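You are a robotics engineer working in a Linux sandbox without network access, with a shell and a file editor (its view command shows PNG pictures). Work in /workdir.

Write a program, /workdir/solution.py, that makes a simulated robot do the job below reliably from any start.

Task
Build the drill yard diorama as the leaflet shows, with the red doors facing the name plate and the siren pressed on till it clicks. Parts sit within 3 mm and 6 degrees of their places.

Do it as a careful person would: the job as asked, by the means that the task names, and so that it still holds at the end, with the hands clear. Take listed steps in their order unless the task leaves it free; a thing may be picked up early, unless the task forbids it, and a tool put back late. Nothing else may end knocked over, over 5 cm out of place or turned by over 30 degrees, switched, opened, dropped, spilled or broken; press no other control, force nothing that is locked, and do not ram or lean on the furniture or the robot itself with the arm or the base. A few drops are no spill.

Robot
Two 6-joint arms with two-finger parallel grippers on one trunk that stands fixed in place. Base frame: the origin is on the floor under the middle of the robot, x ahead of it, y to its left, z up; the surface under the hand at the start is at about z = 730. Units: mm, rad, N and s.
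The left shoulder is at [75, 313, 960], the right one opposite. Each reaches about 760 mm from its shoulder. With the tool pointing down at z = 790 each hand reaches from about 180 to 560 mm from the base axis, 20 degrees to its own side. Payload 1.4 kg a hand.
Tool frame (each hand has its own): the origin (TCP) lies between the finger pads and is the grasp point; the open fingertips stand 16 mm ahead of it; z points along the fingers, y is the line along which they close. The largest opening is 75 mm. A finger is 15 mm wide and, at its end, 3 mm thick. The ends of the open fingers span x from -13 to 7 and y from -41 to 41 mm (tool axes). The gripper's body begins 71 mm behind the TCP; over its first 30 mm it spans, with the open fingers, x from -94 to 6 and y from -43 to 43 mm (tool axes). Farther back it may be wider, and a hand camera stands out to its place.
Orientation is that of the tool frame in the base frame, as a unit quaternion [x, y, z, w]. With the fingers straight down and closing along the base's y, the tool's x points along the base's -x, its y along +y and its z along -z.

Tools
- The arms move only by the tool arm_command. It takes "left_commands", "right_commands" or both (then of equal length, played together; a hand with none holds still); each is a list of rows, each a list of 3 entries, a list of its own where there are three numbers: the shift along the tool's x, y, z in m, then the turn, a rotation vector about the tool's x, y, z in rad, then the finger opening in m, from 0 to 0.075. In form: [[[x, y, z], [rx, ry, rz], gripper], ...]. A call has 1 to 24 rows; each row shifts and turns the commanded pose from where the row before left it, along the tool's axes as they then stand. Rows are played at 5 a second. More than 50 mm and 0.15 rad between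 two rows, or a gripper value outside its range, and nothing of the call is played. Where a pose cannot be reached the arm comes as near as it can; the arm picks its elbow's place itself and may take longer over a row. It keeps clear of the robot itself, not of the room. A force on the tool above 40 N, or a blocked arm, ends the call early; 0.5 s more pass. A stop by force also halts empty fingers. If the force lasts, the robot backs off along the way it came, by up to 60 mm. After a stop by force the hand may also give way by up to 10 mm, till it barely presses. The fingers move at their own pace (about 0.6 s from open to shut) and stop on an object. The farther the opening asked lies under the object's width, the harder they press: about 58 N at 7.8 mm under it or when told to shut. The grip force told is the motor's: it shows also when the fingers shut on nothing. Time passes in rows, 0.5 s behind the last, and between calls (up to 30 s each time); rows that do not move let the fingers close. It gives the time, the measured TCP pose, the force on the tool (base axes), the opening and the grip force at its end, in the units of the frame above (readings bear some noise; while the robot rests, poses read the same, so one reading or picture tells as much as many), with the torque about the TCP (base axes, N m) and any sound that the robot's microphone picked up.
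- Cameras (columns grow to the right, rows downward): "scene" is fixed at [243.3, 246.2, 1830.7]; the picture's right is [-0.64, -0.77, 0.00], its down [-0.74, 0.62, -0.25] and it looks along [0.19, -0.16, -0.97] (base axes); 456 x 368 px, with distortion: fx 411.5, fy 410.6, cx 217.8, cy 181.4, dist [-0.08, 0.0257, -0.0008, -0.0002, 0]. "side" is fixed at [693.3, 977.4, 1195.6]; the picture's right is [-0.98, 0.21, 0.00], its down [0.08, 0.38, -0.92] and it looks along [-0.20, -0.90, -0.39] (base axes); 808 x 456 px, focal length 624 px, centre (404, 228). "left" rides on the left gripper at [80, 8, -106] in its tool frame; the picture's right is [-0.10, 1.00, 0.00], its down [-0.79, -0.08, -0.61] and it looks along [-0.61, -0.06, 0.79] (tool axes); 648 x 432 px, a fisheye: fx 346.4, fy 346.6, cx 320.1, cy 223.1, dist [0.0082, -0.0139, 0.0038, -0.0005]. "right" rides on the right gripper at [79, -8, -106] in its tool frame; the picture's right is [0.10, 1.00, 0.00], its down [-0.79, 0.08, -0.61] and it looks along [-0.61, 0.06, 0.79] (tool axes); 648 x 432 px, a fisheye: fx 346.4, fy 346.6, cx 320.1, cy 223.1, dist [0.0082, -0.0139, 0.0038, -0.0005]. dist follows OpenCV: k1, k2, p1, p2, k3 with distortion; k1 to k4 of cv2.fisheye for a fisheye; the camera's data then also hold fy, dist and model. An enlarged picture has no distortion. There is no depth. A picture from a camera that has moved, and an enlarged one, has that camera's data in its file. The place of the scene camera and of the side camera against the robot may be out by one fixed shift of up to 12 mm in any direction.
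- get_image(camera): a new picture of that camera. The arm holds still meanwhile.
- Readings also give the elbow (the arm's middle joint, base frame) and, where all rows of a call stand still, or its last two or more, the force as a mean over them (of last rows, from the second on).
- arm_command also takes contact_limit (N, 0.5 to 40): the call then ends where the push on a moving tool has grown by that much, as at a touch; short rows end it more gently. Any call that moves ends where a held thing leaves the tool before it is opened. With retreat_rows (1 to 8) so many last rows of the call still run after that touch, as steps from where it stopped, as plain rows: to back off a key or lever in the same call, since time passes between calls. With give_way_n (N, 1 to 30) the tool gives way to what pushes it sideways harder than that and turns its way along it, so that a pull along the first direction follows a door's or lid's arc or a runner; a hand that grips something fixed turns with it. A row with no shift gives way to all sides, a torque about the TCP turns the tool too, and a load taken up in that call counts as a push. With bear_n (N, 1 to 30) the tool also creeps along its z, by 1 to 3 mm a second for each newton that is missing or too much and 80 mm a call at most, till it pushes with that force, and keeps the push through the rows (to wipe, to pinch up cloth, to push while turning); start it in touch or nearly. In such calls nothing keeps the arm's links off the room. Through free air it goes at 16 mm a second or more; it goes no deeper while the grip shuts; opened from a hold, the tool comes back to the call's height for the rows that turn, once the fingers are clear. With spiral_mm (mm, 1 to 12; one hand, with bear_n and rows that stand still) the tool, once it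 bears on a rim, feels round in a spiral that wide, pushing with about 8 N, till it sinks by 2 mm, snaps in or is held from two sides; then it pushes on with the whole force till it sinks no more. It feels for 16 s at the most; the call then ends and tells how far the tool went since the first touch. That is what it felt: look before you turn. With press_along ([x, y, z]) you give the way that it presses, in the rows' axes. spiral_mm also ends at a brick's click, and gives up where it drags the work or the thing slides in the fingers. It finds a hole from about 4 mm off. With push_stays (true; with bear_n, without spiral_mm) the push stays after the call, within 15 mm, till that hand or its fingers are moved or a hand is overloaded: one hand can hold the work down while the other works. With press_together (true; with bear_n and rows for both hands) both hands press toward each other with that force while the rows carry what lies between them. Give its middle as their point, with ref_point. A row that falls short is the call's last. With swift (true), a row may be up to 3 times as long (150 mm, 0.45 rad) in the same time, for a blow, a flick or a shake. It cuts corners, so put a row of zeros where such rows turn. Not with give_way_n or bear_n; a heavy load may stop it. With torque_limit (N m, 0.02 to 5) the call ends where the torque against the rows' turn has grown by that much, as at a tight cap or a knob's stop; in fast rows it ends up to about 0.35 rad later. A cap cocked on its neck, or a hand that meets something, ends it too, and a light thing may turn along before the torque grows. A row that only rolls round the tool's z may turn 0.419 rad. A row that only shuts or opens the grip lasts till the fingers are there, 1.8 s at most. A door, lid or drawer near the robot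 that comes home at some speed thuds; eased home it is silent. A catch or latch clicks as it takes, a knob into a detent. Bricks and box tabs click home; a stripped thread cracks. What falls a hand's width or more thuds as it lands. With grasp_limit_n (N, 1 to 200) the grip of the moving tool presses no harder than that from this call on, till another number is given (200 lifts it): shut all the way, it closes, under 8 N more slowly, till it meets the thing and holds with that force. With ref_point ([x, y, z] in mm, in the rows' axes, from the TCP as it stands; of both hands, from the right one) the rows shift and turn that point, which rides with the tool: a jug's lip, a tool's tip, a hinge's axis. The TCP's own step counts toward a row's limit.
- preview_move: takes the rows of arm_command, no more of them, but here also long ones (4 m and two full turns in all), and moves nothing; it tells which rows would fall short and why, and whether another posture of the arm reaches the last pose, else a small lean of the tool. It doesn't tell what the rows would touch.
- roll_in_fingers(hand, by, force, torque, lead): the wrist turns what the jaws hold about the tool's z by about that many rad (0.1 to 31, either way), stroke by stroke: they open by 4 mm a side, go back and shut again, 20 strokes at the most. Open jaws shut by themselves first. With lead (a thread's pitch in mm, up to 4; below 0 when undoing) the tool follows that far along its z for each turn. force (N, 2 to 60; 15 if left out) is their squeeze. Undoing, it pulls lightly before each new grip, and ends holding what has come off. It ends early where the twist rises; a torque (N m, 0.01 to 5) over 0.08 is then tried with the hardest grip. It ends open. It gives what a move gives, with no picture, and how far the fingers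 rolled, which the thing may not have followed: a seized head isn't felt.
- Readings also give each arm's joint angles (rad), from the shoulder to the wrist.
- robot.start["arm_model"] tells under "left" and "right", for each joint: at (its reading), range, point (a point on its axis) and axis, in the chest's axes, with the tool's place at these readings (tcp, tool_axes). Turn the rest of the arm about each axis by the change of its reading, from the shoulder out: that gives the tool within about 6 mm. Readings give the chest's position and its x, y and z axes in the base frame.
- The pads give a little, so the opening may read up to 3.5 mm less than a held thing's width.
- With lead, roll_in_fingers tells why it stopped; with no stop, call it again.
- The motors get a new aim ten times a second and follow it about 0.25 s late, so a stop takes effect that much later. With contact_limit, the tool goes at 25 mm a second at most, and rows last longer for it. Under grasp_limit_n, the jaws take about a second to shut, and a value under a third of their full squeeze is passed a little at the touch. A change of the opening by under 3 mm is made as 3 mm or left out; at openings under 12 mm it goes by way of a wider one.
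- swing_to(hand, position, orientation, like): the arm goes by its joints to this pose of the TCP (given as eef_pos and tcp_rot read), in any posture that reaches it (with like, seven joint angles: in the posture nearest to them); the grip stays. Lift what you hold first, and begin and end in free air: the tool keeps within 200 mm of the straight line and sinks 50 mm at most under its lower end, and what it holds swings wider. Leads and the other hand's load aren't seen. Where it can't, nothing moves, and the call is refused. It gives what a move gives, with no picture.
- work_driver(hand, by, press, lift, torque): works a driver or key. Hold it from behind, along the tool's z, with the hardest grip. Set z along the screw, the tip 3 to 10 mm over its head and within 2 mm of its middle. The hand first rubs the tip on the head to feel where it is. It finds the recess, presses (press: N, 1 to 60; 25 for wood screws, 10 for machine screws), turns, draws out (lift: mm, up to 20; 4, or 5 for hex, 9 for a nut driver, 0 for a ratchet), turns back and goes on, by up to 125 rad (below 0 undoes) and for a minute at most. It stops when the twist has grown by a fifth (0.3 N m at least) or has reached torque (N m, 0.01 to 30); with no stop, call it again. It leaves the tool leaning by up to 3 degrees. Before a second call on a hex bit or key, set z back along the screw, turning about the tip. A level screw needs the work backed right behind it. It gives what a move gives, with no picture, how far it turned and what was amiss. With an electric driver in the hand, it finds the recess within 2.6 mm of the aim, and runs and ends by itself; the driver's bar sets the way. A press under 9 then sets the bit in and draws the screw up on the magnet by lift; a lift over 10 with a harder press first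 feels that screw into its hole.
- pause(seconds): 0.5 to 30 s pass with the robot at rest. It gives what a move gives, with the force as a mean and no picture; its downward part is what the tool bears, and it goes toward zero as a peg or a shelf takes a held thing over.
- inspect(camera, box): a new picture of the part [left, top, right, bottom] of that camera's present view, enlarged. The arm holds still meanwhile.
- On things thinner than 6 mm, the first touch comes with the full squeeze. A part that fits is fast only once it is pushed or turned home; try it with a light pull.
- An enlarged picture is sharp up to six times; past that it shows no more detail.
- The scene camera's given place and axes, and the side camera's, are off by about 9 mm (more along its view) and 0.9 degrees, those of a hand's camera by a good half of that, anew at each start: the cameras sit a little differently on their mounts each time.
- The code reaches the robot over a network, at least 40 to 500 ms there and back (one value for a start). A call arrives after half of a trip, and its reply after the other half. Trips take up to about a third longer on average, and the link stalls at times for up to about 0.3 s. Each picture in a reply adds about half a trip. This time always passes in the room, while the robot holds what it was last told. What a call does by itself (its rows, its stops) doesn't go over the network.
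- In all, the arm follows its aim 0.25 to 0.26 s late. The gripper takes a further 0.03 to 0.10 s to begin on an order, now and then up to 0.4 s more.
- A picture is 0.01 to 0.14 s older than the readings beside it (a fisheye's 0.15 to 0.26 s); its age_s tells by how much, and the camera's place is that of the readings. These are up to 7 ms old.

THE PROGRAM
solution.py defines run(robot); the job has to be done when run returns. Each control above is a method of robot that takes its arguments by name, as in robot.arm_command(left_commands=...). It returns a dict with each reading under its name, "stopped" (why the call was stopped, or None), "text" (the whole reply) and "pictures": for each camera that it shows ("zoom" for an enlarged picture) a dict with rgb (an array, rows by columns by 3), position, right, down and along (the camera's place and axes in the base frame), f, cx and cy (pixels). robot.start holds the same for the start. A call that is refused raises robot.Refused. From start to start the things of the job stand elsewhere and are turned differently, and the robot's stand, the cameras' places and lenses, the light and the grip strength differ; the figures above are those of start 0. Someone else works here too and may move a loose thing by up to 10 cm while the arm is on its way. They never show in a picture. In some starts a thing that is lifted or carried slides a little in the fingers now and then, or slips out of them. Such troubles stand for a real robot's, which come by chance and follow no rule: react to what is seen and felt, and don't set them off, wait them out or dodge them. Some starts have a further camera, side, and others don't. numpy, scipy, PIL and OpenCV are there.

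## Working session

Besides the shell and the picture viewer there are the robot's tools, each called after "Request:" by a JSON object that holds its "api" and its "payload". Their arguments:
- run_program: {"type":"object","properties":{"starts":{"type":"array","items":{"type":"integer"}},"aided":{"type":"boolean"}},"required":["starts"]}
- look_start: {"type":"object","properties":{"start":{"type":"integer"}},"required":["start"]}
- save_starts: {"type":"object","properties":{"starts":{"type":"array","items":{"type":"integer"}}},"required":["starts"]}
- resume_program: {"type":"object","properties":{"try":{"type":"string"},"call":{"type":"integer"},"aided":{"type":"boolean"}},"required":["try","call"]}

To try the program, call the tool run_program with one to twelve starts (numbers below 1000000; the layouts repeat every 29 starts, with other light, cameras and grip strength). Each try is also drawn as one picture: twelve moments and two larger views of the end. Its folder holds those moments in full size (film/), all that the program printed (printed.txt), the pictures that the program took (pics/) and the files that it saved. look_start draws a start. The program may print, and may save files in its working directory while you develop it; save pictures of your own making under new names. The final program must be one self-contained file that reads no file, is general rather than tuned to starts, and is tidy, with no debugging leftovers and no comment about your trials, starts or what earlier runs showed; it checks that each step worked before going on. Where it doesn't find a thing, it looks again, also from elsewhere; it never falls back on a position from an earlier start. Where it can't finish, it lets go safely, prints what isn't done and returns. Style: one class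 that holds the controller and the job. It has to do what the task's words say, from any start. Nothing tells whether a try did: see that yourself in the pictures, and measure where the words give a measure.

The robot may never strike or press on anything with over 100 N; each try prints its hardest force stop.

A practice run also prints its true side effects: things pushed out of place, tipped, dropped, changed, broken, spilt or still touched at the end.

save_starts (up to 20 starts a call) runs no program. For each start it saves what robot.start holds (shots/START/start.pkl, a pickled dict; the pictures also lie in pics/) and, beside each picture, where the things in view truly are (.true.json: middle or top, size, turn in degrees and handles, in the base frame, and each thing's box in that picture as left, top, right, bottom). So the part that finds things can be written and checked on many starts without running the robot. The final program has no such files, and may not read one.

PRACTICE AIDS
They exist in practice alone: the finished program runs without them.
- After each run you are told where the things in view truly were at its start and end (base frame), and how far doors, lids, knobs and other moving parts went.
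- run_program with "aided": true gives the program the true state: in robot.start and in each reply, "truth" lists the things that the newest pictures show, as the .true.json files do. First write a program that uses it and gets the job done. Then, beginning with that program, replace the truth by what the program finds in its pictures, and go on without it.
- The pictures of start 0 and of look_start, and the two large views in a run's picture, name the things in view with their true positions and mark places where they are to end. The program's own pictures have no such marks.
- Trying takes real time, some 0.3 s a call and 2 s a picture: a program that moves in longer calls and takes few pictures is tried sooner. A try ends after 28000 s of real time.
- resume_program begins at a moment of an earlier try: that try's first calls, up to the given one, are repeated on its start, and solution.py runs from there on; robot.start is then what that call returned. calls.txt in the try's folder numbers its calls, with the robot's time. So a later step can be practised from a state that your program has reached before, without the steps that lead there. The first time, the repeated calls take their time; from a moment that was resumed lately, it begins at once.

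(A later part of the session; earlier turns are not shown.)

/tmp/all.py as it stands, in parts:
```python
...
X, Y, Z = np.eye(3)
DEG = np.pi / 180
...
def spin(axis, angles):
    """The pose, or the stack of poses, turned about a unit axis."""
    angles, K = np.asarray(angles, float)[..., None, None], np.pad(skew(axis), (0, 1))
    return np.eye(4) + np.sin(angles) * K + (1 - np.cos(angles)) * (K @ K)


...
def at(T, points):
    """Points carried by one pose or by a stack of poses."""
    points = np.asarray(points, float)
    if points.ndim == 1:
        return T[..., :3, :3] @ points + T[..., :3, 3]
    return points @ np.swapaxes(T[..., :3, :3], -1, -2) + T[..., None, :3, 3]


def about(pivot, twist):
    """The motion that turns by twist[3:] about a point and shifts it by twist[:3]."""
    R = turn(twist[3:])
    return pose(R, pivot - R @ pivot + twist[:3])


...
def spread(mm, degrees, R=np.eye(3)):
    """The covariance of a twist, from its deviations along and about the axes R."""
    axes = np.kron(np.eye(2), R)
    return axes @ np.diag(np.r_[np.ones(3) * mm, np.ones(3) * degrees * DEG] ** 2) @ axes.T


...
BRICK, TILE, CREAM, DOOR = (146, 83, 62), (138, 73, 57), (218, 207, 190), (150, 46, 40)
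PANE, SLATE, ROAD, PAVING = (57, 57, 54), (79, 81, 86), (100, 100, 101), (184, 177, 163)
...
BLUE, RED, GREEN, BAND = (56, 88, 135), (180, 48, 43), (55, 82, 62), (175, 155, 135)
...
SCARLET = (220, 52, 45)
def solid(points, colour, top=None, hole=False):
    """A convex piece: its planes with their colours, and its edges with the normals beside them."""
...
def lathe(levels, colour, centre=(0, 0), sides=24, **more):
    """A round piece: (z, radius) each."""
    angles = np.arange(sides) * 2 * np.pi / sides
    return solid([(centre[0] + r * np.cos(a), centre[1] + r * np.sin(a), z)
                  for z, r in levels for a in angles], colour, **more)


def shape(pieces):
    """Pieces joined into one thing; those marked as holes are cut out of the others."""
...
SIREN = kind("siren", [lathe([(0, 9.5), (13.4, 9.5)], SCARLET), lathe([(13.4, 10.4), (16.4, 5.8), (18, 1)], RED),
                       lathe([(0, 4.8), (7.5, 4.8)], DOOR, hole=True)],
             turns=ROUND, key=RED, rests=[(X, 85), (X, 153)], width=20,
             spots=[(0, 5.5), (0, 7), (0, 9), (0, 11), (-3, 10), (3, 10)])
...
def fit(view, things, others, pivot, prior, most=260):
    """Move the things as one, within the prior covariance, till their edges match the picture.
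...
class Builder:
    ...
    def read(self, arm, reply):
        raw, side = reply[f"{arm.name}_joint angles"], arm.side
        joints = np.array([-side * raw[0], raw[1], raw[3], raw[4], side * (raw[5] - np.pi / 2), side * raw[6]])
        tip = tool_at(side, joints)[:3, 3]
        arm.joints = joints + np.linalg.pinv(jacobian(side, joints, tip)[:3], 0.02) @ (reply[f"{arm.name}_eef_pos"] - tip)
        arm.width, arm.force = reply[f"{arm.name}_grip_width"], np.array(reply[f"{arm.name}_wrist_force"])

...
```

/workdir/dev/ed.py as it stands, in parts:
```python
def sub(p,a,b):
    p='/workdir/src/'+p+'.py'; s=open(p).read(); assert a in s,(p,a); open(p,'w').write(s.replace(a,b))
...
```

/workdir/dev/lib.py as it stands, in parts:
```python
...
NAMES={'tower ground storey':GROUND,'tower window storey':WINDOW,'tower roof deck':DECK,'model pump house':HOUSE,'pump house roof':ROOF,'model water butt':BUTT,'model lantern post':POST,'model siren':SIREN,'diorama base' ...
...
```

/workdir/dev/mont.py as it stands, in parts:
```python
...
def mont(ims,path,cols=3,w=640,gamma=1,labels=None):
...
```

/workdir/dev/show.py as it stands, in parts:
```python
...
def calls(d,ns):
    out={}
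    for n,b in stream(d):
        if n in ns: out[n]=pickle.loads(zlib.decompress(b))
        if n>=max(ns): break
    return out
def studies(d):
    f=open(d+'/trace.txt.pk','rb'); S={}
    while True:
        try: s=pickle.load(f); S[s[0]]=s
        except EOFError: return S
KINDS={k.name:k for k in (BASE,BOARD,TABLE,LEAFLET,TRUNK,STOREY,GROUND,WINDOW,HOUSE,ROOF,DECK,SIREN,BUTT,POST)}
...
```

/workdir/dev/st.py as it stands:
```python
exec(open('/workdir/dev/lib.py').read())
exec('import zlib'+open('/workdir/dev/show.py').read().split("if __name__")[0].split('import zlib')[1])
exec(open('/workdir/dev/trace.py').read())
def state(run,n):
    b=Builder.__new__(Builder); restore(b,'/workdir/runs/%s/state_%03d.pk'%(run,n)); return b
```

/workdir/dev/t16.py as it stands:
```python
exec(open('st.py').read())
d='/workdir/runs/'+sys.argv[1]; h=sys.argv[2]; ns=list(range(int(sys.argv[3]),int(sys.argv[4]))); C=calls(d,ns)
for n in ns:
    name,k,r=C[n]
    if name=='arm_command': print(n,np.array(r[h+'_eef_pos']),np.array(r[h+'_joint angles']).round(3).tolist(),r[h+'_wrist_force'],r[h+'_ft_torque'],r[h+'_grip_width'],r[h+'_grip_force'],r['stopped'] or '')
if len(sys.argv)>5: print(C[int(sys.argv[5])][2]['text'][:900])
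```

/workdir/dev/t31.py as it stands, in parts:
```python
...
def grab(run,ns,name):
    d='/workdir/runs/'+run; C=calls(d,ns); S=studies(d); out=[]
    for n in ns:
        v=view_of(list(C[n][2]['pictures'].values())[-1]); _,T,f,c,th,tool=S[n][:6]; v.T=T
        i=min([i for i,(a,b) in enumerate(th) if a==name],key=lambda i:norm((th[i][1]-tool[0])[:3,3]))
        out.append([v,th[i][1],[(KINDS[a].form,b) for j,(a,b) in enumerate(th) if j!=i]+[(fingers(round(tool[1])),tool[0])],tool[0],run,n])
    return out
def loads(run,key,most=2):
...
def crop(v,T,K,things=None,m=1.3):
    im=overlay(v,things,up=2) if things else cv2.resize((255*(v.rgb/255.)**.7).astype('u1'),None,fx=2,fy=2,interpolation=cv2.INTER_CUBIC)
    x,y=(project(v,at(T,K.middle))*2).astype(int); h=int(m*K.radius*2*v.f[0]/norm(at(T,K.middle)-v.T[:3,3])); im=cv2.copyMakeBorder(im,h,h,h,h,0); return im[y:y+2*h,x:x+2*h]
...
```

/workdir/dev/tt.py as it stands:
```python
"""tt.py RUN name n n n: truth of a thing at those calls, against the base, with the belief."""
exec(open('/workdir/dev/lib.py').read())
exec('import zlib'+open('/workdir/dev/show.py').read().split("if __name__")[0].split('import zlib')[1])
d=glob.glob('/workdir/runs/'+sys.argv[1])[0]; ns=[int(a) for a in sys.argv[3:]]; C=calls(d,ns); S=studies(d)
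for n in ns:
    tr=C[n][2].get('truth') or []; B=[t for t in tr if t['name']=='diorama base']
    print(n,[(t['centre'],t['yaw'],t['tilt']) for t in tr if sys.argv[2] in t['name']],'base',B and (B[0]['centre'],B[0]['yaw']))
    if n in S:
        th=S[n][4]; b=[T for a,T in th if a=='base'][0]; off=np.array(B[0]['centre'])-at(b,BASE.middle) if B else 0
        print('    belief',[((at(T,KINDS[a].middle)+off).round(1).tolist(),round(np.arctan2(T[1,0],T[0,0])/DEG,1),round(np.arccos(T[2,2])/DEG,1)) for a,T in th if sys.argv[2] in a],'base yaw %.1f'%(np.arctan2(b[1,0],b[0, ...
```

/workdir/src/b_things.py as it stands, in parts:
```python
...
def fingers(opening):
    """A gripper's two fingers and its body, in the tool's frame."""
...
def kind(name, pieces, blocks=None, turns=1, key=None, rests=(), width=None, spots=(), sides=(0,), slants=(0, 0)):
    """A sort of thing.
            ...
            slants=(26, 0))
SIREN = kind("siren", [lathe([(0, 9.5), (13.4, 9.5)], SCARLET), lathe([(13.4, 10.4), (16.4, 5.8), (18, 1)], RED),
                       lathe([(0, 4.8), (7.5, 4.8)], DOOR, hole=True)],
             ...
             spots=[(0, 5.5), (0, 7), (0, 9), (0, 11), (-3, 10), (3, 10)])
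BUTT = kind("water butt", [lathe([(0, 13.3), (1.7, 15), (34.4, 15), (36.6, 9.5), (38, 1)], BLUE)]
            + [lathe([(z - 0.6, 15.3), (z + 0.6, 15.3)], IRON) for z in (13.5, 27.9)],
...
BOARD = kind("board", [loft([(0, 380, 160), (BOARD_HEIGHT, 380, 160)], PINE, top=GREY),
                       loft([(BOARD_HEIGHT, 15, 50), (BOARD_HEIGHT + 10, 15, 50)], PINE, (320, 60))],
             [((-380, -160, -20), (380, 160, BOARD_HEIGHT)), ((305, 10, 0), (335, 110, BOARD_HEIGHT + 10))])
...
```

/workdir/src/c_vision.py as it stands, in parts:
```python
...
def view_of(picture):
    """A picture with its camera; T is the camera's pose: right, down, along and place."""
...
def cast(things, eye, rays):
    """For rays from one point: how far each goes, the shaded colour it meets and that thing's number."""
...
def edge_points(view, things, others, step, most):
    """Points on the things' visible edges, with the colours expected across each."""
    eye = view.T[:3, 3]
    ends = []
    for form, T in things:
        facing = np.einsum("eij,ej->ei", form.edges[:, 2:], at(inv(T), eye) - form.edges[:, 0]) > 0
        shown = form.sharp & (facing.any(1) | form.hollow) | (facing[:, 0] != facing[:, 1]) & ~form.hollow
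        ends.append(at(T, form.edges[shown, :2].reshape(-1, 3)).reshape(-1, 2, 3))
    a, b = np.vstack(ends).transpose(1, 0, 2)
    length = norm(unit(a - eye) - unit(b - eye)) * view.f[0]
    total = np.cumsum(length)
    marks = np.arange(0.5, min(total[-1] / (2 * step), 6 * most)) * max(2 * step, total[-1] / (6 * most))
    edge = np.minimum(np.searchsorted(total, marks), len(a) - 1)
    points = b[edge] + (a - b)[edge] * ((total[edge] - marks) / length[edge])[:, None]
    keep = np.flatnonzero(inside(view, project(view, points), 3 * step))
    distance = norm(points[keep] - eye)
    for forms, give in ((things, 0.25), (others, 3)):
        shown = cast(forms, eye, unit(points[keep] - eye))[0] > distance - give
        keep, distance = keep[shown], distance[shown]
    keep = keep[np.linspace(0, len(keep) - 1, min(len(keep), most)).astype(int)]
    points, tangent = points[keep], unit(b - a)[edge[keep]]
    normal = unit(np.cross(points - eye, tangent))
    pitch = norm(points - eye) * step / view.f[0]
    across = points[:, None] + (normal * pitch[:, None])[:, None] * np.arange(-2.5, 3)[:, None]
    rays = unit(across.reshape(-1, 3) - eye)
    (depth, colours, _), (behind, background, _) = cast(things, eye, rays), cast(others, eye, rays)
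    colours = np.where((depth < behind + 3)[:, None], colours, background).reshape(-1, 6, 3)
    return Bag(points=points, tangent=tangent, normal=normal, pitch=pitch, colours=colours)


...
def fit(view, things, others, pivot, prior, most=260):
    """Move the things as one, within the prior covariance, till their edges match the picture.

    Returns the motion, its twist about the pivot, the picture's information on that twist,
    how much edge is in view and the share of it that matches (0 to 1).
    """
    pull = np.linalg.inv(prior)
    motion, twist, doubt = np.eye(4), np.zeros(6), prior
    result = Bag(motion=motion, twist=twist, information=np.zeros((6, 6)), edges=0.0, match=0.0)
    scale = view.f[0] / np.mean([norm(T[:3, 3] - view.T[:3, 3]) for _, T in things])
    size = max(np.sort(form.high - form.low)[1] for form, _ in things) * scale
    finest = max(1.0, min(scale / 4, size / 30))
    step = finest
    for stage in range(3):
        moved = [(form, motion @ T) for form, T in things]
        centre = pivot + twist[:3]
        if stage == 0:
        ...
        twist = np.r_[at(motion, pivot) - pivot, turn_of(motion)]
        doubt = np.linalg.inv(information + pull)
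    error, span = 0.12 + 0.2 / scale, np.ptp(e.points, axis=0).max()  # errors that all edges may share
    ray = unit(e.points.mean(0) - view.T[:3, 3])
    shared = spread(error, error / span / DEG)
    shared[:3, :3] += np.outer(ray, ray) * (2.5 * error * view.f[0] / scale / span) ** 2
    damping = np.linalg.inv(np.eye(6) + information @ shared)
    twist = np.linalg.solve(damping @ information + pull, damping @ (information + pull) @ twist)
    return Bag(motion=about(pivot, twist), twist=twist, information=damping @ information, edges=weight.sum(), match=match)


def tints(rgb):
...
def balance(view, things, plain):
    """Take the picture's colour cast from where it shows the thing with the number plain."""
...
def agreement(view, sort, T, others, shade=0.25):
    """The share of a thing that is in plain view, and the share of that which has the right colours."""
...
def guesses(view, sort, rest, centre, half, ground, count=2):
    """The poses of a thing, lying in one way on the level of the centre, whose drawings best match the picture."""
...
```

View /tmp/s.png

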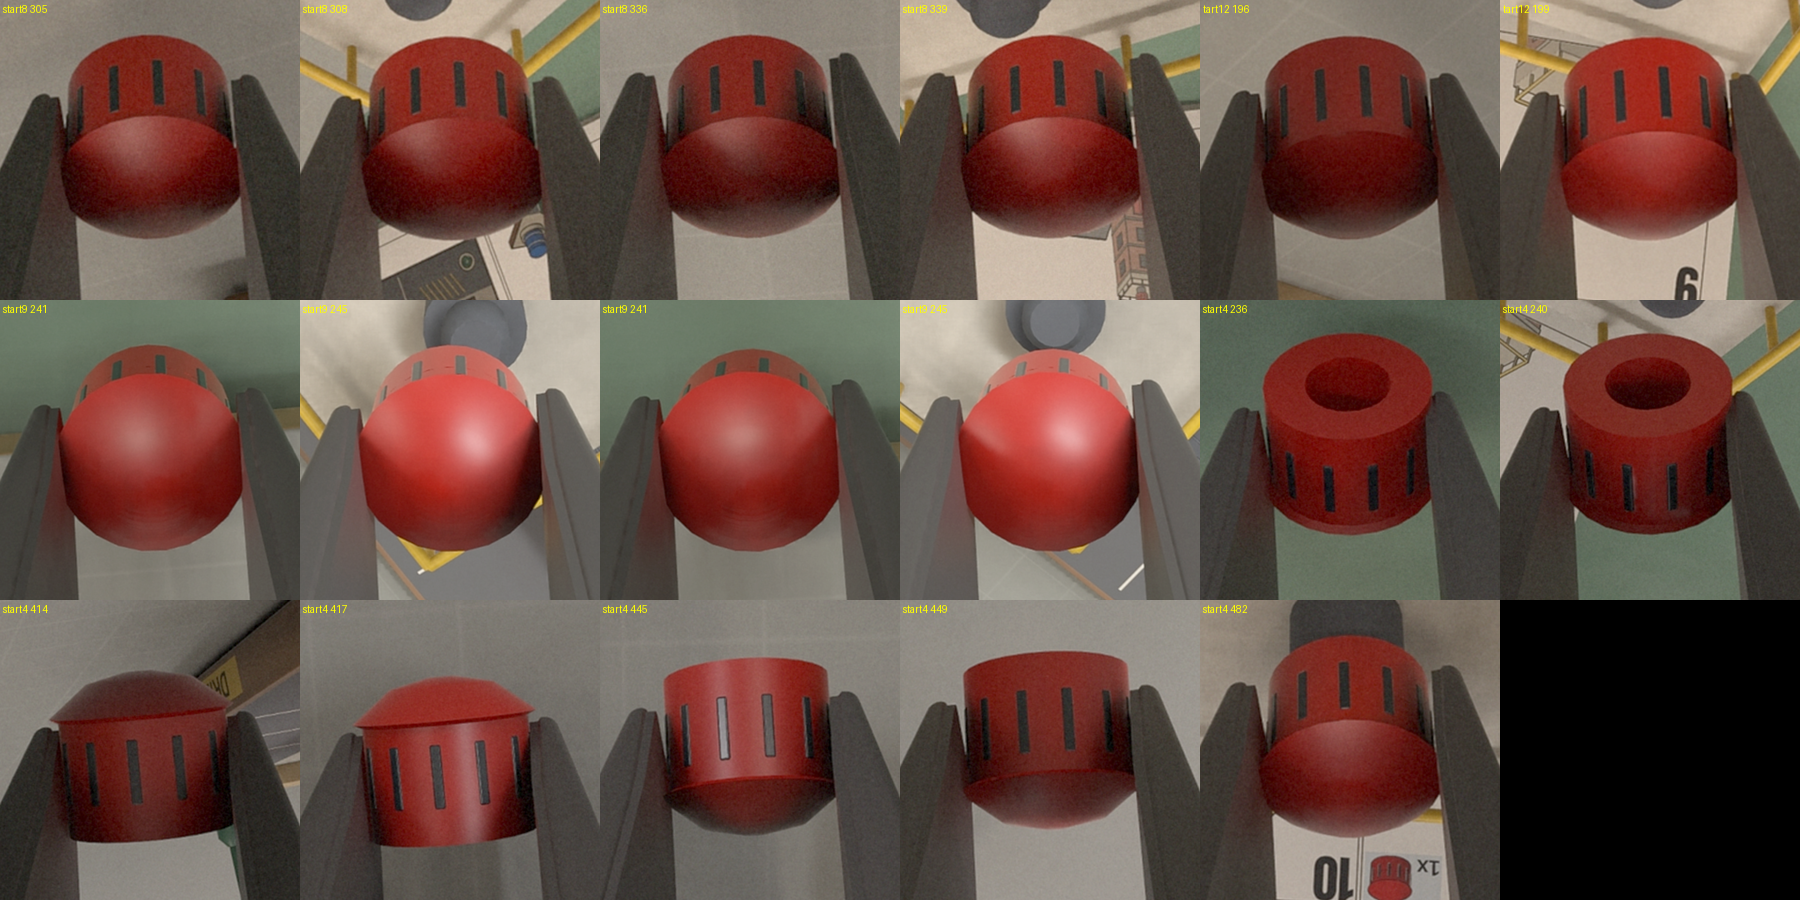

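```bash
cd /workdir/dev && cat > t32.py <<'E'
exec(open('t31.py').read().split('if __name__')[0])
D=[]
for run in ('018_start8','018_start12','019_start9','019_start4'):
    ns=loads(run,'siren'); D+=grab(run,ns,'siren')
def make(r,h,R,m,rm,top,z0,z1,w,hr):
    body=[lathe([(0,r),(h,r)],RED),lathe([(h,R),(m,rm),(top,1)],RED),lathe([(0,hr),(7.5,hr)],DOOR,hole=True)]
    return shape(body+[solid(at(spin(Z,a*30*DEG),list(itertools.product((r-1,r+.1),(-w,w),(z0,z1)))),PANE) for a in range(12)])
P=dict(r=9.5,h=13.4,R=10.4,m=16.4,rm=5.8,top=18,z0=4,z1=11.5,w=.6,hr=4.8)
F=make(**P)
def best(d,swings):
    v,T,o,tool=d[:4]; c=at(T,SIREN.middle)
    Us=[about(c,np.r_[0,0,0,tool[:3,1]*sw*DEG])@T@spin(Z,a*DEG) for sw in swings for a in (0,10,20)]
    rs=[(fit(v,[(F,U)],o,c,spread(1.5,4),260),U) for U in Us]
    r,U=max(rs,key=lambda x:x[0].match); d[1]=r.motion@U; return r.match
t=time.time()
for d in D:
    wide=d[4]=='019_start4'
    m=best(d,range(-180,180,15) if wide else (-10,0,10)); print(d[4:],'%.2f'%m,'tilt %.0f'%(np.arccos(d[1][2,2])/DEG))
print(time.time()-t)
def ev(P):
    F=make(**P); return np.mean([(lambda r:r.match)(fit(d[0],[(F,d[1])],d[2],at(d[1],SIREN.middle),spread(.6,1.5),260)) for d in D])
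b=ev(P); print(b)
for st in(.4,.2):
    for k in P:
        for sg in(1,-1):
            while True:
                Q={**P,k:round(P[k]+sg*st*(.4 if k in 'r R w hr'.split() else 1),2)}; e=ev(Q)
                if e>b+.002: P,b=Q,e
                else: break
    F=make(**P); [best(d,(0,)) for d in D]; b=ev(P); print(P,b)
pickle.dump([(d[4],d[5],d[1]) for d in D],open('/tmp/siren_true.pk','wb'))
mont([crop(d[0],d[1],SIREN,[(F,d[1])],m=1) for d in D],'/tmp/s.png',cols=5,w=340,labels=[d[4][-6:]+' %d'%d[5] for d in D])
E
python3 t32.py
```

```text
['018_start8', 305] 0.46 tilt 1
['018_start8', 308] 0.45 tilt 2
['018_start8', 336] 0.40 tilt 0
['018_start8', 339] 0.43 tilt 1
['018_start12', 196] 0.42 tilt 1
['018_start12', 199] 0.50 tilt 7
['019_start9', 241] 0.60 tilt 0
['019_start9', 245] 0.50 tilt 1
['019_start4', 236] 0.53 tilt 91
['019_start4', 240] 0.48 tilt 100
['019_start4', 414] 0.48 tilt 167
['019_start4', 417] 0.54 tilt 83
['019_start4', 445] 0.43 tilt 87
['019_start4', 449] 0.48 tilt 8
['019_start4', 482] 0.43 tilt 0
25.845762491226196
0.4712580348948245
{'r': 9.5, 'h': 13.4, 'R': 10.4, 'm': 16.4, 'rm': 5.8, 'top': 17.6, 'z0': 4, 'z1': 11.1, 'w': 0.6, 'hr': 4.8} 0.47660573458125327
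{'r': 9.5, 'h': 13.4, 'R': 10.48, 'm': 16.4, 'rm': 5.8, 'top': 17.6, 'z0': 4.2, 'z1': 11.1, 'w': 0.6, 'hr': 4.8} 0.4811635636812166
```

View /tmp/s.png

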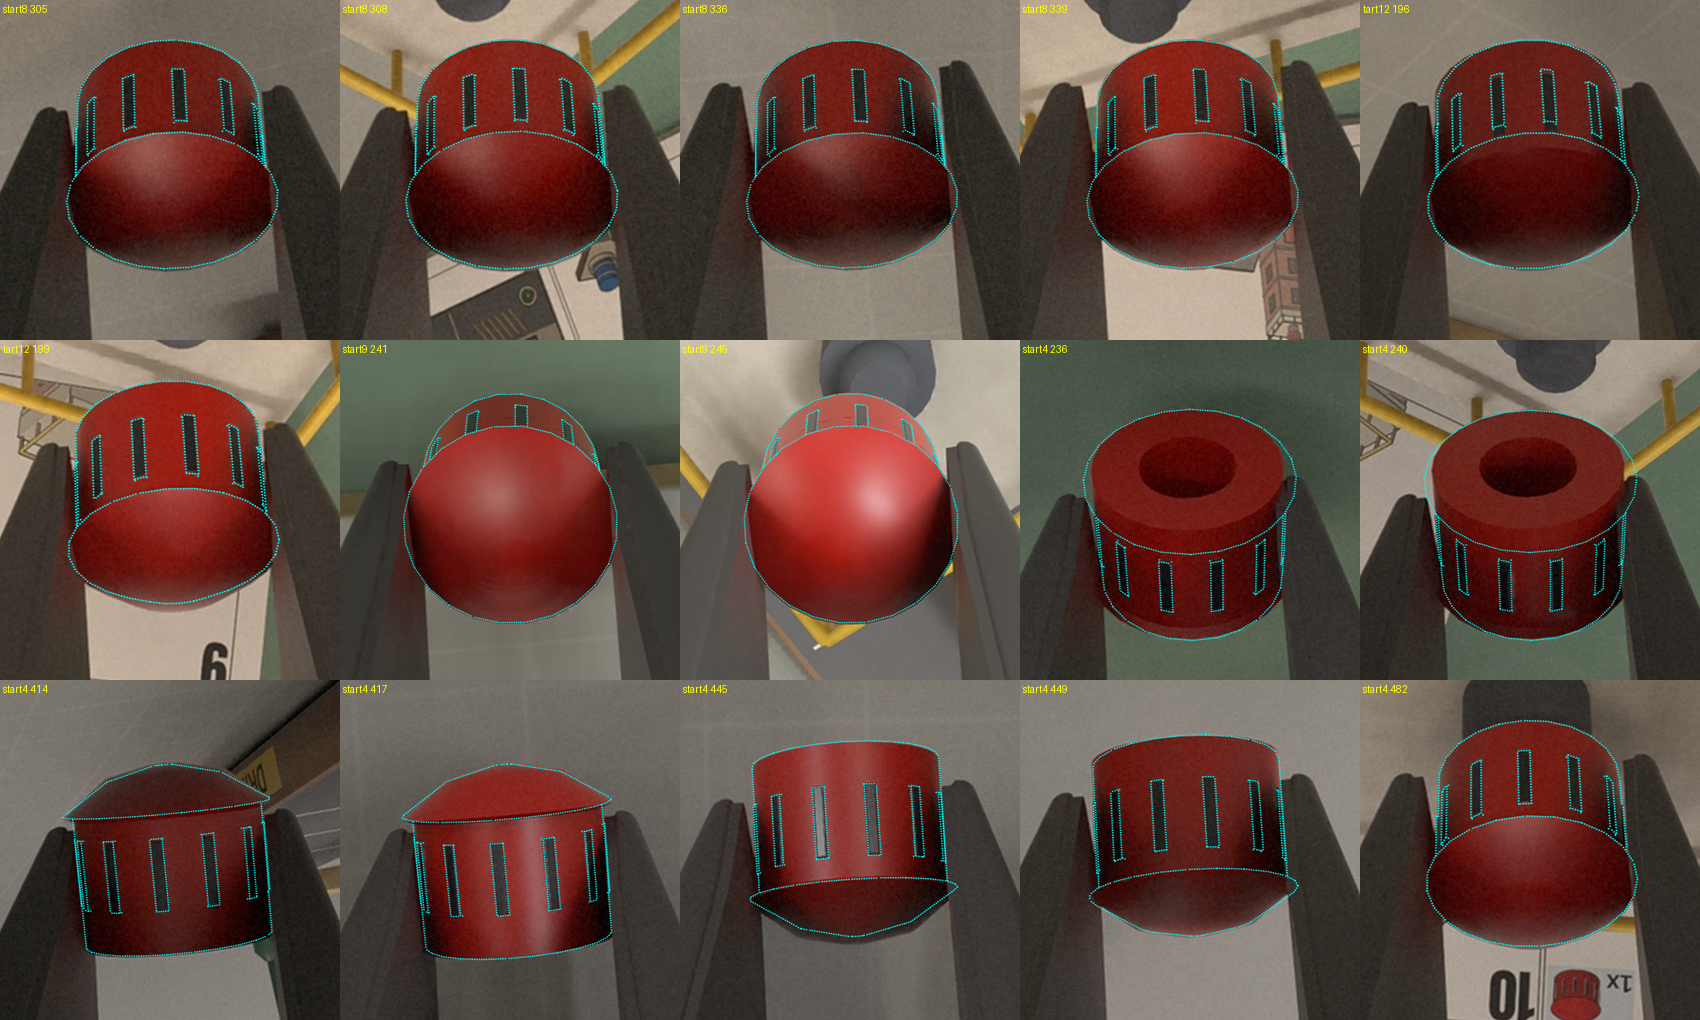

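```bash
cd /workdir/dev && cat > e1.py <<'E'
from ed import *
sub('c_vision.py','''    marks = np.arange(0.5, min(total[-1] / (2 * step), 6 * most)) * max(2 * step, total[-1] / (6 * most))
''','''    spacing = max(2 * step, total[-1] / (6 * most))
    marks = np.arange(0.5, total[-1] / spacing) * spacing
''')
sub('c_vision.py','''    keep = keep[np.linspace(0, len(keep) - 1, min(len(keep), most)).astype(int)]
''','''    length, keep = len(keep) * spacing, keep[np.linspace(0, len(keep) - 1, min(len(keep), most)).astype(int)]
''')
sub('c_vision.py','pitch=pitch, colours=colours)','pitch=pitch, colours=colours, length=length)')
sub('c_vision.py','''    how much edge is in view and the share of it that matches (0 to 1).
''','''    how much edge is in view, the share of it that matches (0 to 1) and the length of that in pixels.
''')
sub('c_vision.py','edges=0.0, match=0.0)','edges=0.0, match=0.0, support=0.0)')
sub('c_vision.py','''    return Bag(motion=about(pivot, twist), twist=twist, information=damping @ information, edges=weight.sum(), match=match)
''','''    return Bag(motion=about(pivot, twist), twist=twist, information=damping @ information, edges=weight.sum(),
               match=match, support=max(match - 0.1, 0) * weight.mean() * e.length)
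''')
sub('b_things.py','''SIREN = kind("siren", [lathe([(0, 9.5), (13.4, 9.5)], SCARLET), lathe([(13.4, 10.4), (16.4, 5.8), (18, 1)], RED),''',
'''SIREN = kind("siren", [lathe([(0, 9.5), (13.4, 9.5)], SCARLET), lathe([(13.4, 10.4), (16.4, 5.8), (17.8, 1)], RED),''')
sub('b_things.py','''BUTT = kind(''','''SLOTTED_SIREN = shape(SIREN.form.pieces + [solid(at(T, list(itertools.product((8.5, 9.6), (-0.6, 0.6), (4.2, 11.1)))), PANE)
                                           for T in SIREN.turns[::2]])
BUTT = kind(''')
E
cat ed.py; python3 e1.py
cat > t33.py <<'E'
"""loose round parts: which way of lying wins"""
exec(open('/workdir/dev/st.py').read())
def rate(view,sort,T,others,fine,pivot=None,prior=spread((3,3,4),(6,6,7)),shade=.25):
    pivot=T[:3,3] if pivot is None else pivot
    tries=[(SLOTTED_SIREN,T@spin(Z,a*DEG)) for a in (0,10,20)] if fine and sort is SIREN else [(sort.form,T)]
    r,T=max(((fit(view,[(f,U)],others,pivot,prior,200),U) for f,U in tries),key=lambda p:p[0].support)
    shown,col=agreement(view,sort,r.motion@T,others,shade)
    return r.match*col**2*min(1,shown/.6),r.support*col**2,r.motion@T
for d in sorted(glob.glob('/workdir/runs/'+sys.argv[1])):
    if not glob.glob(d+'/trace.txt.pk'): continue
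    ns=[(int(l.split()[0]),l.split()[4]) for l in open(d+'/trace.txt') if ' reconsider ' in l and sys.argv[2] in l and l.split()[0].isdigit()]
    if not ns: continue
    S=studies(d); C=calls(d,[n+1 for n,_ in ns])
    for n,name in ns:
        if n+1 not in C: continue
        sort=SIREN if name=='siren' else BUTT
        v=view_of(list(C[n+1][2]['pictures'].values())[-1]); _,v.T,f,c,th,tool=S[n][:6]
        i=[i for i,(a,b) in enumerate(th) if a==sort.name]
        if not i: continue
        T=th[i[0]][1]
        others=[(KINDS[a].form,b) for j,(a,b) in enumerate(th) if j!=i[0]]+[(fingers(round(tool[1])),tool[0])]
        ground=[(KINDS[a].form,b) for a,b in th if a in('table','board','base')]
        balance(v,others,[k for k,(f,_) in enumerate(others) if f is BOARD.form][0])
        top=np.r_[at(T,sort.middle)[:2],830]; lev=top-Z*min(cast(ground,top,-Z[None])[0][0],100)
        tr=[t for t in C[n+1][2].get('truth') or [] if NAMES.get(t['name']) is sort]
        ways=[way for rest in sort.rests for _,way in guesses(v,sort,rest,lev,8,ground)]
        ways+=[way@about(sort.middle,np.r_[0,0,0,np.pi*X]) for way in (T,*ways) if abs(way[2,2])<.5]
        R=[rate(v,sort,w,others,True) for w in [T]+ways]
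        tl=lambda T:np.arccos(T[2,2])/DEG
        def top2(k):
            b=max(R,key=lambda r:r[k]); o=max([r for r in R if r[2][:3,2]@b[2][:3,2]<.85],key=lambda r:r[k],default=b)
            return '%3.0f (%.2f vs %3.0f)'%(tl(b[2]),b[k]/(o[k]+1e-9),tl(o[2]))
        print(d[-11:],n,'true',tr and (tr[0]['tilt'],tr[0]['centre'][2]),'was %.0f %.2f'%(tl(T),R[0][1]/max(r[1] for r in R)),'share',top2(0),'support',top2(1))
E
python3 t33.py '01[6-9]_*' siren; python3 t33.py '01[6-9]_*' water
```

```text
def sub(p,a,b):
    p='/workdir/src/'+p+'.py'; s=open(p).read(); assert a in s,(p,a); open(p,'w').write(s.replace(a,b))
def cut(p,a,b,new):
    p='/workdir/src/'+p+'.py'; s=open(p).read(); i=s.index(a); j=s.index(b,i) if b else len(s); open(p,'w').write(s[:i]+new+s[j:])Traceback (most recent call last):
  File "/workdir/dev/e1.py", line 2, in <module>
    sub('c_vision.py','''    marks = np.arange(0.5, min(total[-1] / (2 * step), 6 * most)) * max(2 * step, total[-1] / (6 * most))
    ~~~^^^^^^^^^^^^^^^^^^^^^^^^^^^^^^^^^^^^^^^^^^^^^^^^^^^^^^^^^^^^^^^^^^^^^^^^^^^^^^^^^^^^^^^^^^^^^^^^^^^^^^^^^^^^^^^^^^^^^^^^^^^
    ''','''    spacing = max(2 * step, total[-1] / (6 * most))
    ^^^^^^^^^^^^^^^^^^^^^^^^^^^^^^^^^^^^^^^^^^^^^^^^^^^^^^^^^^
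        marks = np.arange(0.5, total[-1] / spacing) * spacing
        ^^^^^^^^^^^^^^^^^^^^^^^^^^^^^^^^^^^^^^^^^^^^^^^^^^^^^
    ''')
    ^^^^
  File "/workdir/dev/ed.py", line 2, in sub
    p='/workdir/src/'+p+'.py'; s=open(p).read(); assert a in s,(p,a); open(p,'w').write(s.replace(a,b))
                                 ~~~~^^^
FileNotFoundError: [Errno 2] No such file or directory: '/workdir/src/c_vision.py.py'
Traceback (most recent call last):
  File "/workdir/dev/t33.py", line 28, in <module>
    R=[rate(v,sort,w,others,True) for w in [T]+ways]
       ~~~~^^^^^^^^^^^^^^^^^^^^^^
  File "/workdir/dev/t33.py", line 5, in rate
    tries=[(SLOTTED_SIREN,T@spin(Z,a*DEG)) for a in (0,10,20)] if fine and sort is SIREN else [(sort.form,T)]
            ^^^^^^^^^^^^^
NameError: name 'SLOTTED_SIREN' is not defined
Traceback (most recent call last):
  File "/workdir/dev/t33.py", line 28, in <module>
    R=[rate(v,sort,w,others,True) for w in [T]+ways]
       ~~~~^^^^^^^^^^^^^^^^^^^^^^
  File "/workdir/dev/t33.py", line 6, in rate
    r,T=max(((fit(view,[(f,U)],others,pivot,prior,200),U) for f,U in tries),key=lambda p:p[0].support)
        ~~~^^^^^^^^^^^^^^^^^^^^^^^^^^^^^^^^^^^^^^^^^^^^^^^^^^^^^^^^^^^^^^^^^^^^^^^^^^^^^^^^^^^^^^^^^^^
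  File "/workdir/dev/t33.py", line 6, in <lambda>
    r,T=max(((fit(view,[(f,U)],others,pivot,prior,200),U) for f,U in tries),key=lambda p:p[0].support)
                                                                                         ^^^^^^^^^^^^
AttributeError: 'types.SimpleNamespace' object has no attribute 'support'
```

```bash
cd /workdir/dev && sed -i "s/\.py','/','/" e1.py && python3 e1.py && python3 t33.py '01[6-9]_*' siren; python3 t33.py '01[6-9]_*' water
```

```text
016_start21 432 true (0, 739.0) was 2 1.00 share   1 (2.41 vs 165) support   1 (1.88 vs 165)
016_start21 458 true (0, 748.0) was 0 1.00 share   0 (2.43 vs 173) support   0 (1.91 vs 173)
016_start21 461 true (0, 748.0) was 1 0.95 share   1 (2.29 vs 174) support   1 (1.92 vs 174)
016_start21 659 true (0, 748.0) was 1 0.99 share   1 (2.67 vs 172) support   1 (2.30 vs 172)
/017_start4 235 true (86, 740.0) was 8 0.20 share  84 (1.44 vs 101) support  84 (1.24 vs 101)
/017_start4 239 true (86, 740.0) was 85 1.00 share  85 (1.08 vs 102) support  85 (1.47 vs 102)
/017_start9 232 true (0, 739.0) was 1 0.93 share   3 (1.68 vs 167) support 167 (1.07 vs   3)
/017_start9 270 true (0, 936.0) was 2 1.00 share   1 (337303453.73 vs  85) support   1 (222571862254.85 vs  85)
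018_start12 187 true (0, 748.0) was 1 1.00 share   1 (2.43 vs  84) support   1 (2.08 vs 173)
018_start12 232 true (0, 936.0) was 1 1.00 share   0 (404929665.52 vs  85) support   0 (320973283758.17 vs  85)
/018_start4 239 true (86, 740.0) was 3 0.36 share  84 (1.29 vs 101) support  84 (1.72 vs 101)
/018_start4 242 true (86, 740.0) was 84 1.00 share  85 (1.05 vs 102) support  85 (1.40 vs 102)
/018_start8 297 true (0, 748.0) was 1 1.00 share   1 (2.53 vs 171) support   1 (2.25 vs 171)
/018_start8 325 true (0, 748.0) was 1 0.97 share   1 (2.25 vs 175) support   1 (1.92 vs 175)
/018_start8 328 true (0, 748.0) was 1 1.00 share   0 (2.56 vs 171) support   0 (2.23 vs 171)
/018_start8 360 true (0, 936.0) was 1 1.00 share   0 (364933877.23 vs  85) support   0 (337220226007.01 vs  85)
/019_start4 229 true (86, 740.0) was 4 0.33 share  84 (1.35 vs 101) support  84 (1.81 vs 101)
/019_start4 388 true (167, 748.0) was 82 0.31 share 166 (1.28 vs  12) support 166 (1.94 vs  12)
/019_start4 391 true (167, 748.0) was 168 1.00 share 168 (1.61 vs  11) support 168 (2.68 vs  11)
/019_start4 394 true (167, 748.0) was 169 1.00 share 169 (1.58 vs  12) support 169 (2.59 vs  12)
/019_start4 398 true (167, 748.0) was 166 0.98 share 167 (1.22 vs  13) support 167 (2.96 vs 123)
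/019_start4 403 true (167, 748.0) was 4 0.48 share 167 (1.34 vs  11) support 167 (2.08 vs  11)
/019_start4 406 true (167, 748.0) was 169 1.00 share 168 (1.88 vs  15) support 168 (2.97 vs  15)
/019_start4 433 true (84, 749.0) was 83 0.98 share  81 (1.34 vs   6) support  81 (1.31 vs 101)
/019_start4 437 true (84, 749.0) was 85 1.00 share  84 (1.57 vs 102) support  84 (1.30 vs 102)
/019_start4 471 true (0, 936.0) was 3 1.00 share   3 (380312142.10 vs  85) support   3 (414727184636.71 vs  85)
/019_start4 474 true (0, 936.0) was 2 1.00 share   0 (379378637.49 vs  85) support   0 (334550873333.00 vs  85)
/019_start9 231 true (0, 739.0) was 1 0.92 share   2 (1.80 vs 169) support 169 (1.08 vs   0)
/019_start9 268 true (0, 936.0) was 5 1.00 share   7 (343509311.08 vs  85) support   7 (212461947913.15 vs  85)
/016_start0 27 true (0, 749.0) was 1 1.00 share   1 (3.87 vs  95) support   1 (8.25 vs  95)
/016_start0 52 true (0, 758.0) was 2 0.98 share   0 (3.37 vs  94) support   0 (5.32 vs  94)
/016_start0 56 true (0, 758.0) was 2 0.95 share   0 (3.48 vs  83) support   0 (5.30 vs  83)
/016_start0 85 true (0, 772.0) was 1 0.98 share   1 (2.46 vs 104) support   1 (2.87 vs 102)
016_start12 33 true (0, 758.0) was 2 0.99 share   1 (4.50 vs  91) support   1 (9.76 vs  91)
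016_start12 71 true (0, 772.0) was 1 0.97 share   1 (5.01 vs  84) support   1 (10.91 vs  84)
016_start21 39 true (0, 758.0) was 1 1.00 share   0 (3.88 vs  89) support   0 (7.51 vs  89)
016_start21 63 true (0, 772.0) was 0 1.00 share   0 (4.12 vs 110) support   0 (8.46 vs  88)
/016_start4 27 true (0, 758.0) was 1 0.98 share   0 (4.06 vs  88) support   0 (8.64 vs  88)
/016_start4 85 true (0, 772.0) was 1 1.00 share   0 (3.98 vs 107) support   0 (8.73 vs  81)
/016_start4 117 true (0, 772.0) was 1 0.97 share   0 (5.75 vs  75) support   0 (11.30 vs  75)
/016_start8 28 true (90, 744.0) was 89 1.00 share  91 (1.99 vs  76) support  91 (2.45 vs  76)
/016_start8 52 true (90, 754.0) was 91 0.99 share  91 (2.14 vs  75) support  91 (2.63 vs  93)
/016_start8 55 true (90, 754.0) was 85 0.97 share  91 (2.23 vs  96) support  91 (2.76 vs  96)
/016_start8 557 true (0, 758.0) was 7 1.00 share   1 (2.36 vs  92) support   1 (4.54 vs  92)
/016_start9 27 true (0, 758.0) was 1 1.00 share   0 (3.88 vs  89) support   0 (7.90 vs  89)
/016_start9 61 true (0, 772.0) was 1 1.00 share   0 (3.99 vs  86) support   0 (10.19 vs  86)
017_start12 33 true (0, 758.0) was 2 0.98 share   1 (3.84 vs  89) support   1 (7.34 vs  89)
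017_start12 58 true (0, 772.0) was 0 1.00 share   0 (4.07 vs 104) support   0 (9.79 vs 104)
/017_start4 27 true (0, 758.0) was 1 0.99 share   0 (4.32 vs  90) support   0 (9.44 vs  90)
/017_start4 57 true (0, 772.0) was 1 1.00 share   1 (5.11 vs 100) support   1 (11.08 vs  82)
/017_start9 27 true (0, 758.0) was 1 1.00 share   0 (4.07 vs  88) support   0 (8.77 vs  88)
/017_start9 63 true (0, 772.0) was 1 1.00 share   0 (3.74 vs  88) support   0 (6.99 vs  88)
018_start12 27 true (0, 758.0) was 91 0.13 share   0 (3.57 vs  99) support   0 (7.27 vs  99)
018_start12 30 true (0, 758.0) was 1 0.98 share   0 (3.78 vs  87) support   0 (7.50 vs  87)
018_start12 54 true (0, 772.0) was 2 0.97 share   0 (5.87 vs  82) support   0 (11.85 vs  82)
/018_start4 27 true (0, 758.0) was 1 1.00 share   0 (4.35 vs  90) support   0 (8.98 vs  90)
/018_start4 68 true (0, 772.0) was 1 0.96 share   1 (5.60 vs 107) support   1 (10.42 vs  79)
/018_start8 28 true (90, 744.0) was 89 1.00 share  91 (2.10 vs  76) support  91 (2.53 vs  76)
/018_start8 48 true (90, 753.0) was 89 1.00 share  91 (2.10 vs  75) support  91 (2.58 vs  75)
/018_start8 51 true (90, 753.0) was 86 0.99 share  90 (2.19 vs  96) support  90 (2.72 vs  96)
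/018_start8 124 true (0, 772.0) was 4 0.90 share   2 (4.14 vs  90) support   2 (7.94 vs  90)
/018_start9 27 true (0, 758.0) was 1 1.00 share   0 (4.11 vs  91) support   0 (8.56 vs  91)
/018_start9 41 true (90, 754.0) was 90 1.00 share  91 (2.29 vs  88) support  91 (2.77 vs  88)
/019_start0 27 true (0, 749.0) was 1 1.00 share   1 (11.31 vs  97) support   1 (37.78 vs  97)
/019_start0 93 true (0, 772.0) was 0 1.00 share   0 (13.62 vs  94) support   0 (60.56 vs  72)
/019_start3 28 true (0, 758.0) was 0 0.97 share   1 (12.02 vs  70) support   1 (31.92 vs  66)
/019_start3 83 true (69, 773.0) was 2 0.09 share  68 (2.57 vs   4) support  68 (3.76 vs  84)
/019_start3 88 true (69, 773.0) was 69 1.00 share  69 (1.67 vs 111) support  69 (1.69 vs 111)
/019_start3 154 true (68, 773.0) was 6 0.10 share  67 (2.11 vs  85) support  67 (2.60 vs  85)
/019_start3 157 true (68, 773.0) was 67 1.00 share  67 (1.84 vs  88) support  67 (2.11 vs  88)
/019_start3 179 true (90, 754.0) was 89 1.00 share  89 (2.34 vs  95) support  89 (2.89 vs  96)
/019_start3 183 true (90, 754.0) was 89 1.00 share  89 (2.21 vs  96) support  89 (2.76 vs  96)
/019_start3 210 true (0, 772.0) was 2 1.00 share   2 (5.74 vs  75) support   2 (16.87 vs  75)
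/019_start4 27 true (0, 758.0) was 0 1.00 share   0 (4.25 vs  89) support   0 (8.86 vs  89)
/019_start4 54 true (0, 772.0) was 1 0.99 share   1 (5.03 vs  86) support   1 (8.85 vs  86)
/019_start9 27 true (0, 758.0) was 0 0.99 share   0 (3.98 vs  87) support   0 (8.03 vs  89)
/019_start9 56 true (0, 772.0) was 1 0.98 share   1 (3.86 vs  88) support   1 (8.00 vs  88)
```

```bash
cd /workdir && awk '$1>=433 && $1<=490' runs/019_start4/trace.txt | cut -c1-210 | grep -v " see " | head -70; cd dev; python3 tt.py 019_start4 siren 455 457 462 466 470 471 | cut -c1-100; python3 t16.py 019_start4 left 457 470 | cut -c1-200
```

```text
433   700    reconsider left siren
434   700  pick siren siren
434   700   plan_pick siren siren 
434   700     -> left at [345.3 245.3 742.5] pinch [ 1.5  2.6 10. ] tilt 38 
437   720   reconsider left siren
440   724     miss [ 0.  -3.3 -0.2] [-0.2  0.1 -0.1] 2.8 step [-12   0   0   0   0  11]
441   726     miss [-0.2 -0.8 -0. ] [-0.3 -0.2 -0. ] 0.7 step [-3  0  0  0  0  0]
442   728   grip 0 -> 19.2
445   730     load 0.13 [-0.2  0.3 16.2] axis [-76   0 -65] anchor [-0.2  0.3 16.2]
445   730  put left siren
445   730   plan_put left siren
445   730     -> roof deck [489.4 162.  918.9] tilt 49
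449   750     load 0.13 [-0.8  0.2 15.8] axis [-70   0 -71] anchor [-0.2  0.3 16.2]
449   750   aim left 
452   753      load 0.14 [-0.8  0.2 15.8] axis [-71   0 -71] anchor [-0.2  0.3 16.2]
452   753      miss [ 0.5  0.2 -0.7] [-0.2 -0.   0. ] 1.4 step [  0   0   0   0   0 -10]
452   753   lower left 
455   756      load 0.14 [-0.8  0.3 15.8] axis [-70   0 -71] anchor [-0.2  0.3 16.2]
455   756      misfit [-0.4  0.1  5.6] 1.4d
455   756      miss [ 0.5  0.2 -8. ] [ 0.4 -1.3 -0. ] 10.1 step [  0   0  32 -30   0 -18]
458   759      load 0.11 [-0.8  0.2 15.8] axis [-70   0 -71] anchor [-0.2  0.3 16.2]
458   759      misfit [ 0.2 -0.   2.8] 0.9d
458   759    press left
459   762     grip 0 -> 18.8
461   764       F [0.6 1.3 6.5] [489.7 174.7 940. ]
462   765       F [ 0.3  0.2 10.2] [489.6 175.2 939.5]
463   766       F [ 0.4 -0.2 12.8] [489.3 175.3 938.9]
464   768       F [-0.1 -0.1 15.4] [489.5 175.8 938.5]
465   769       F [ 0.7  0.2 19.6] [489.3 175.8 938. ]
466   770       F [-0.1 -0.4 22.1] [488.2 176.2 936.3]
467   771       F [-0.1  0.4 23.4] [487.7 176.3 934.5] heard: snap
467   771   release left roof deck
469   774    grip 40 -> 39.6
471   776    reconsider left siren
472   776    misfit [-0.2 -0.9  1.9] 4.7d
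472   776  pick siren siren
472   776   plan_pick siren siren 
472   776     -> left at [488.9 161.2 921.2] pinch [-2.9  0.8 10. ] tilt 14 
474   783   reconsider left siren
477   787     miss [ 1.6  4.9 -1.8] [ 1.1 -0.8  0.3] 4.5 step [ 0  4  0  0 28  0]
478   789     miss [-0.2 -0.1  0.3] [-0.6 -0.5 -0.2] 0.5 step [0 0 0 0 0 0]
479   792   grip 0 -> 20.0
482   793   lose roof deck
482   793     load 0.13 [-1.9  0.1 13.3] axis [-26   2 -97] anchor [-1.6 -0.  14.1]
482   793  put left roof deck
482   793   plan_put left roof deck
482   793   !! RuntimeError('there is no place for the siren')
482   793  withdraw left
483   806  withdraw right
483   806  put left roof deck
483   806   plan_put left roof deck
483   806   !! RuntimeError('there is no place for the siren')
483   806  withdraw left
484   817  withdraw right
484   817  put left roof deck
484   817   plan_put left roof deck
484   817   !! RuntimeError('there is no place for the siren')
484   817  withdraw left
484   817  withdraw right
484   817  put left roof deck
484   817   plan_put left roof deck
484   817   !! RuntimeError('there is no place for the siren')
484   817  Traceback (most recent call last):
455 [([486.0, 174.0, 940.0], 162.0, 1)] base ([462.0, 103.0, 750.0], -90.0)
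    belief [([490.3, 174.6, 940.3], np.float64(28.2), np.float64(1.7))] base yaw -91.8
457 [([486.0, 173.0, 937.0], 162.0, 0)] base ([462.0, 103.0, 750.0], -90.0)
    belief [([490.7, 173.7, 937.4], np.float64(27.6), np.float64(1.3))] base yaw -91.8
462 [([486.0, 174.0, 937.0], 162.0, 0)] base ([462.0, 103.0, 750.0], -90.0)
466 [([486.0, 174.0, 937.0], 162.0, 0)] base ([462.0, 103.0, 750.0], -90.0)
470 [([486.0, 174.0, 936.0], 162.0, 0)] base ([462.0, 103.0, 750.0], -90.0)
471 [([486.0, 174.0, 936.0], 162.0, 0)] base ([462.0, 103.0, 750.0], -90.0)
    belief [([490.4, 174.7, 936.6], np.float64(27.5), np.float64(3.4))] base yaw -91.8
459 [488.2 184.9 945.8] [0.065, 0.654, 0.0, 1.161, 1.307, 0.778, -1.511] [1.6, 0.7, 2.2] [0.01, 0.07, 0.05] 18.8 52.0 
460 [488.  185.3 945.2] [0.065, 0.656, 0.0, 1.161, 1.309, 0.782, -1.51] [-1.1, 1.1, 4.5] [-0.08, 0.0, -0.05] 18.8 52.8 
461 [487.9 186.5 944.6] [0.063, 0.656, 0.0, 1.161, 1.309, 0.787, -1.511] [0.6, 1.3, 6.5] [-0.11, 0.01, -0.01] 18.8 52.1 
462 [487.8 187.  944.1] [0.063, 0.658, 0.0, 1.161, 1.309, 0.789, -1.51] [0.3, 0.2, 10.2] [-0.13, 0.02, -0.02] 18.8 52.3 
463 [487.5 187.1 943.5] [0.063, 0.658, 0.0, 1.161, 1.309, 0.791, -1.511] [0.4, -0.2, 12.8] [-0.16, 0.01, 0.01] 18.8 51.8 
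464 [487.6 187.6 943.1] [0.063, 0.66, 0.0, 1.161, 1.311, 0.792, -1.511] [-0.1, -0.1, 15.4] [-0.21, 0.0, -0.01] 18.8 52.2 
465 [487.4 187.7 942.6] [0.063, 0.66, 0.0, 1.162, 1.309, 0.794, -1.511] [0.7, 0.2, 19.6] [-0.23, -0.02, 0.02] 18.8 51.9 
466 [486.4 188.  941. ] [0.063, 0.66, 0.0, 1.166, 1.309, 0.794, -1.511] [-0.1, -0.4, 22.1] [-0.25, -0.02, 0.0] 18.8 52.4 
467 [485.9 188.1 939.2] [0.063, 0.663, 0.0, 1.169, 1.311, 0.796, -1.511] [-0.1, 0.4, 23.4] [-0.3, 0.01, 0.0] 18.8 51.9 
468 [487.3 185.5 944.9] [0.063, 0.658, 0.0, 1.161, 1.311, 0.78, -1.511] [-0.6, -0.1, 0.7] [-0.01, -0.03, 0.01] 18.8 52.1 
469 [487.3 185.8 944.7] [0.063, 0.658, 0.0, 1.162, 1.309, 0.784, -1.511] [0.6, 0.2, -0.4] [-0.02, 0.0, 0.02] 39.6 0.0 
```

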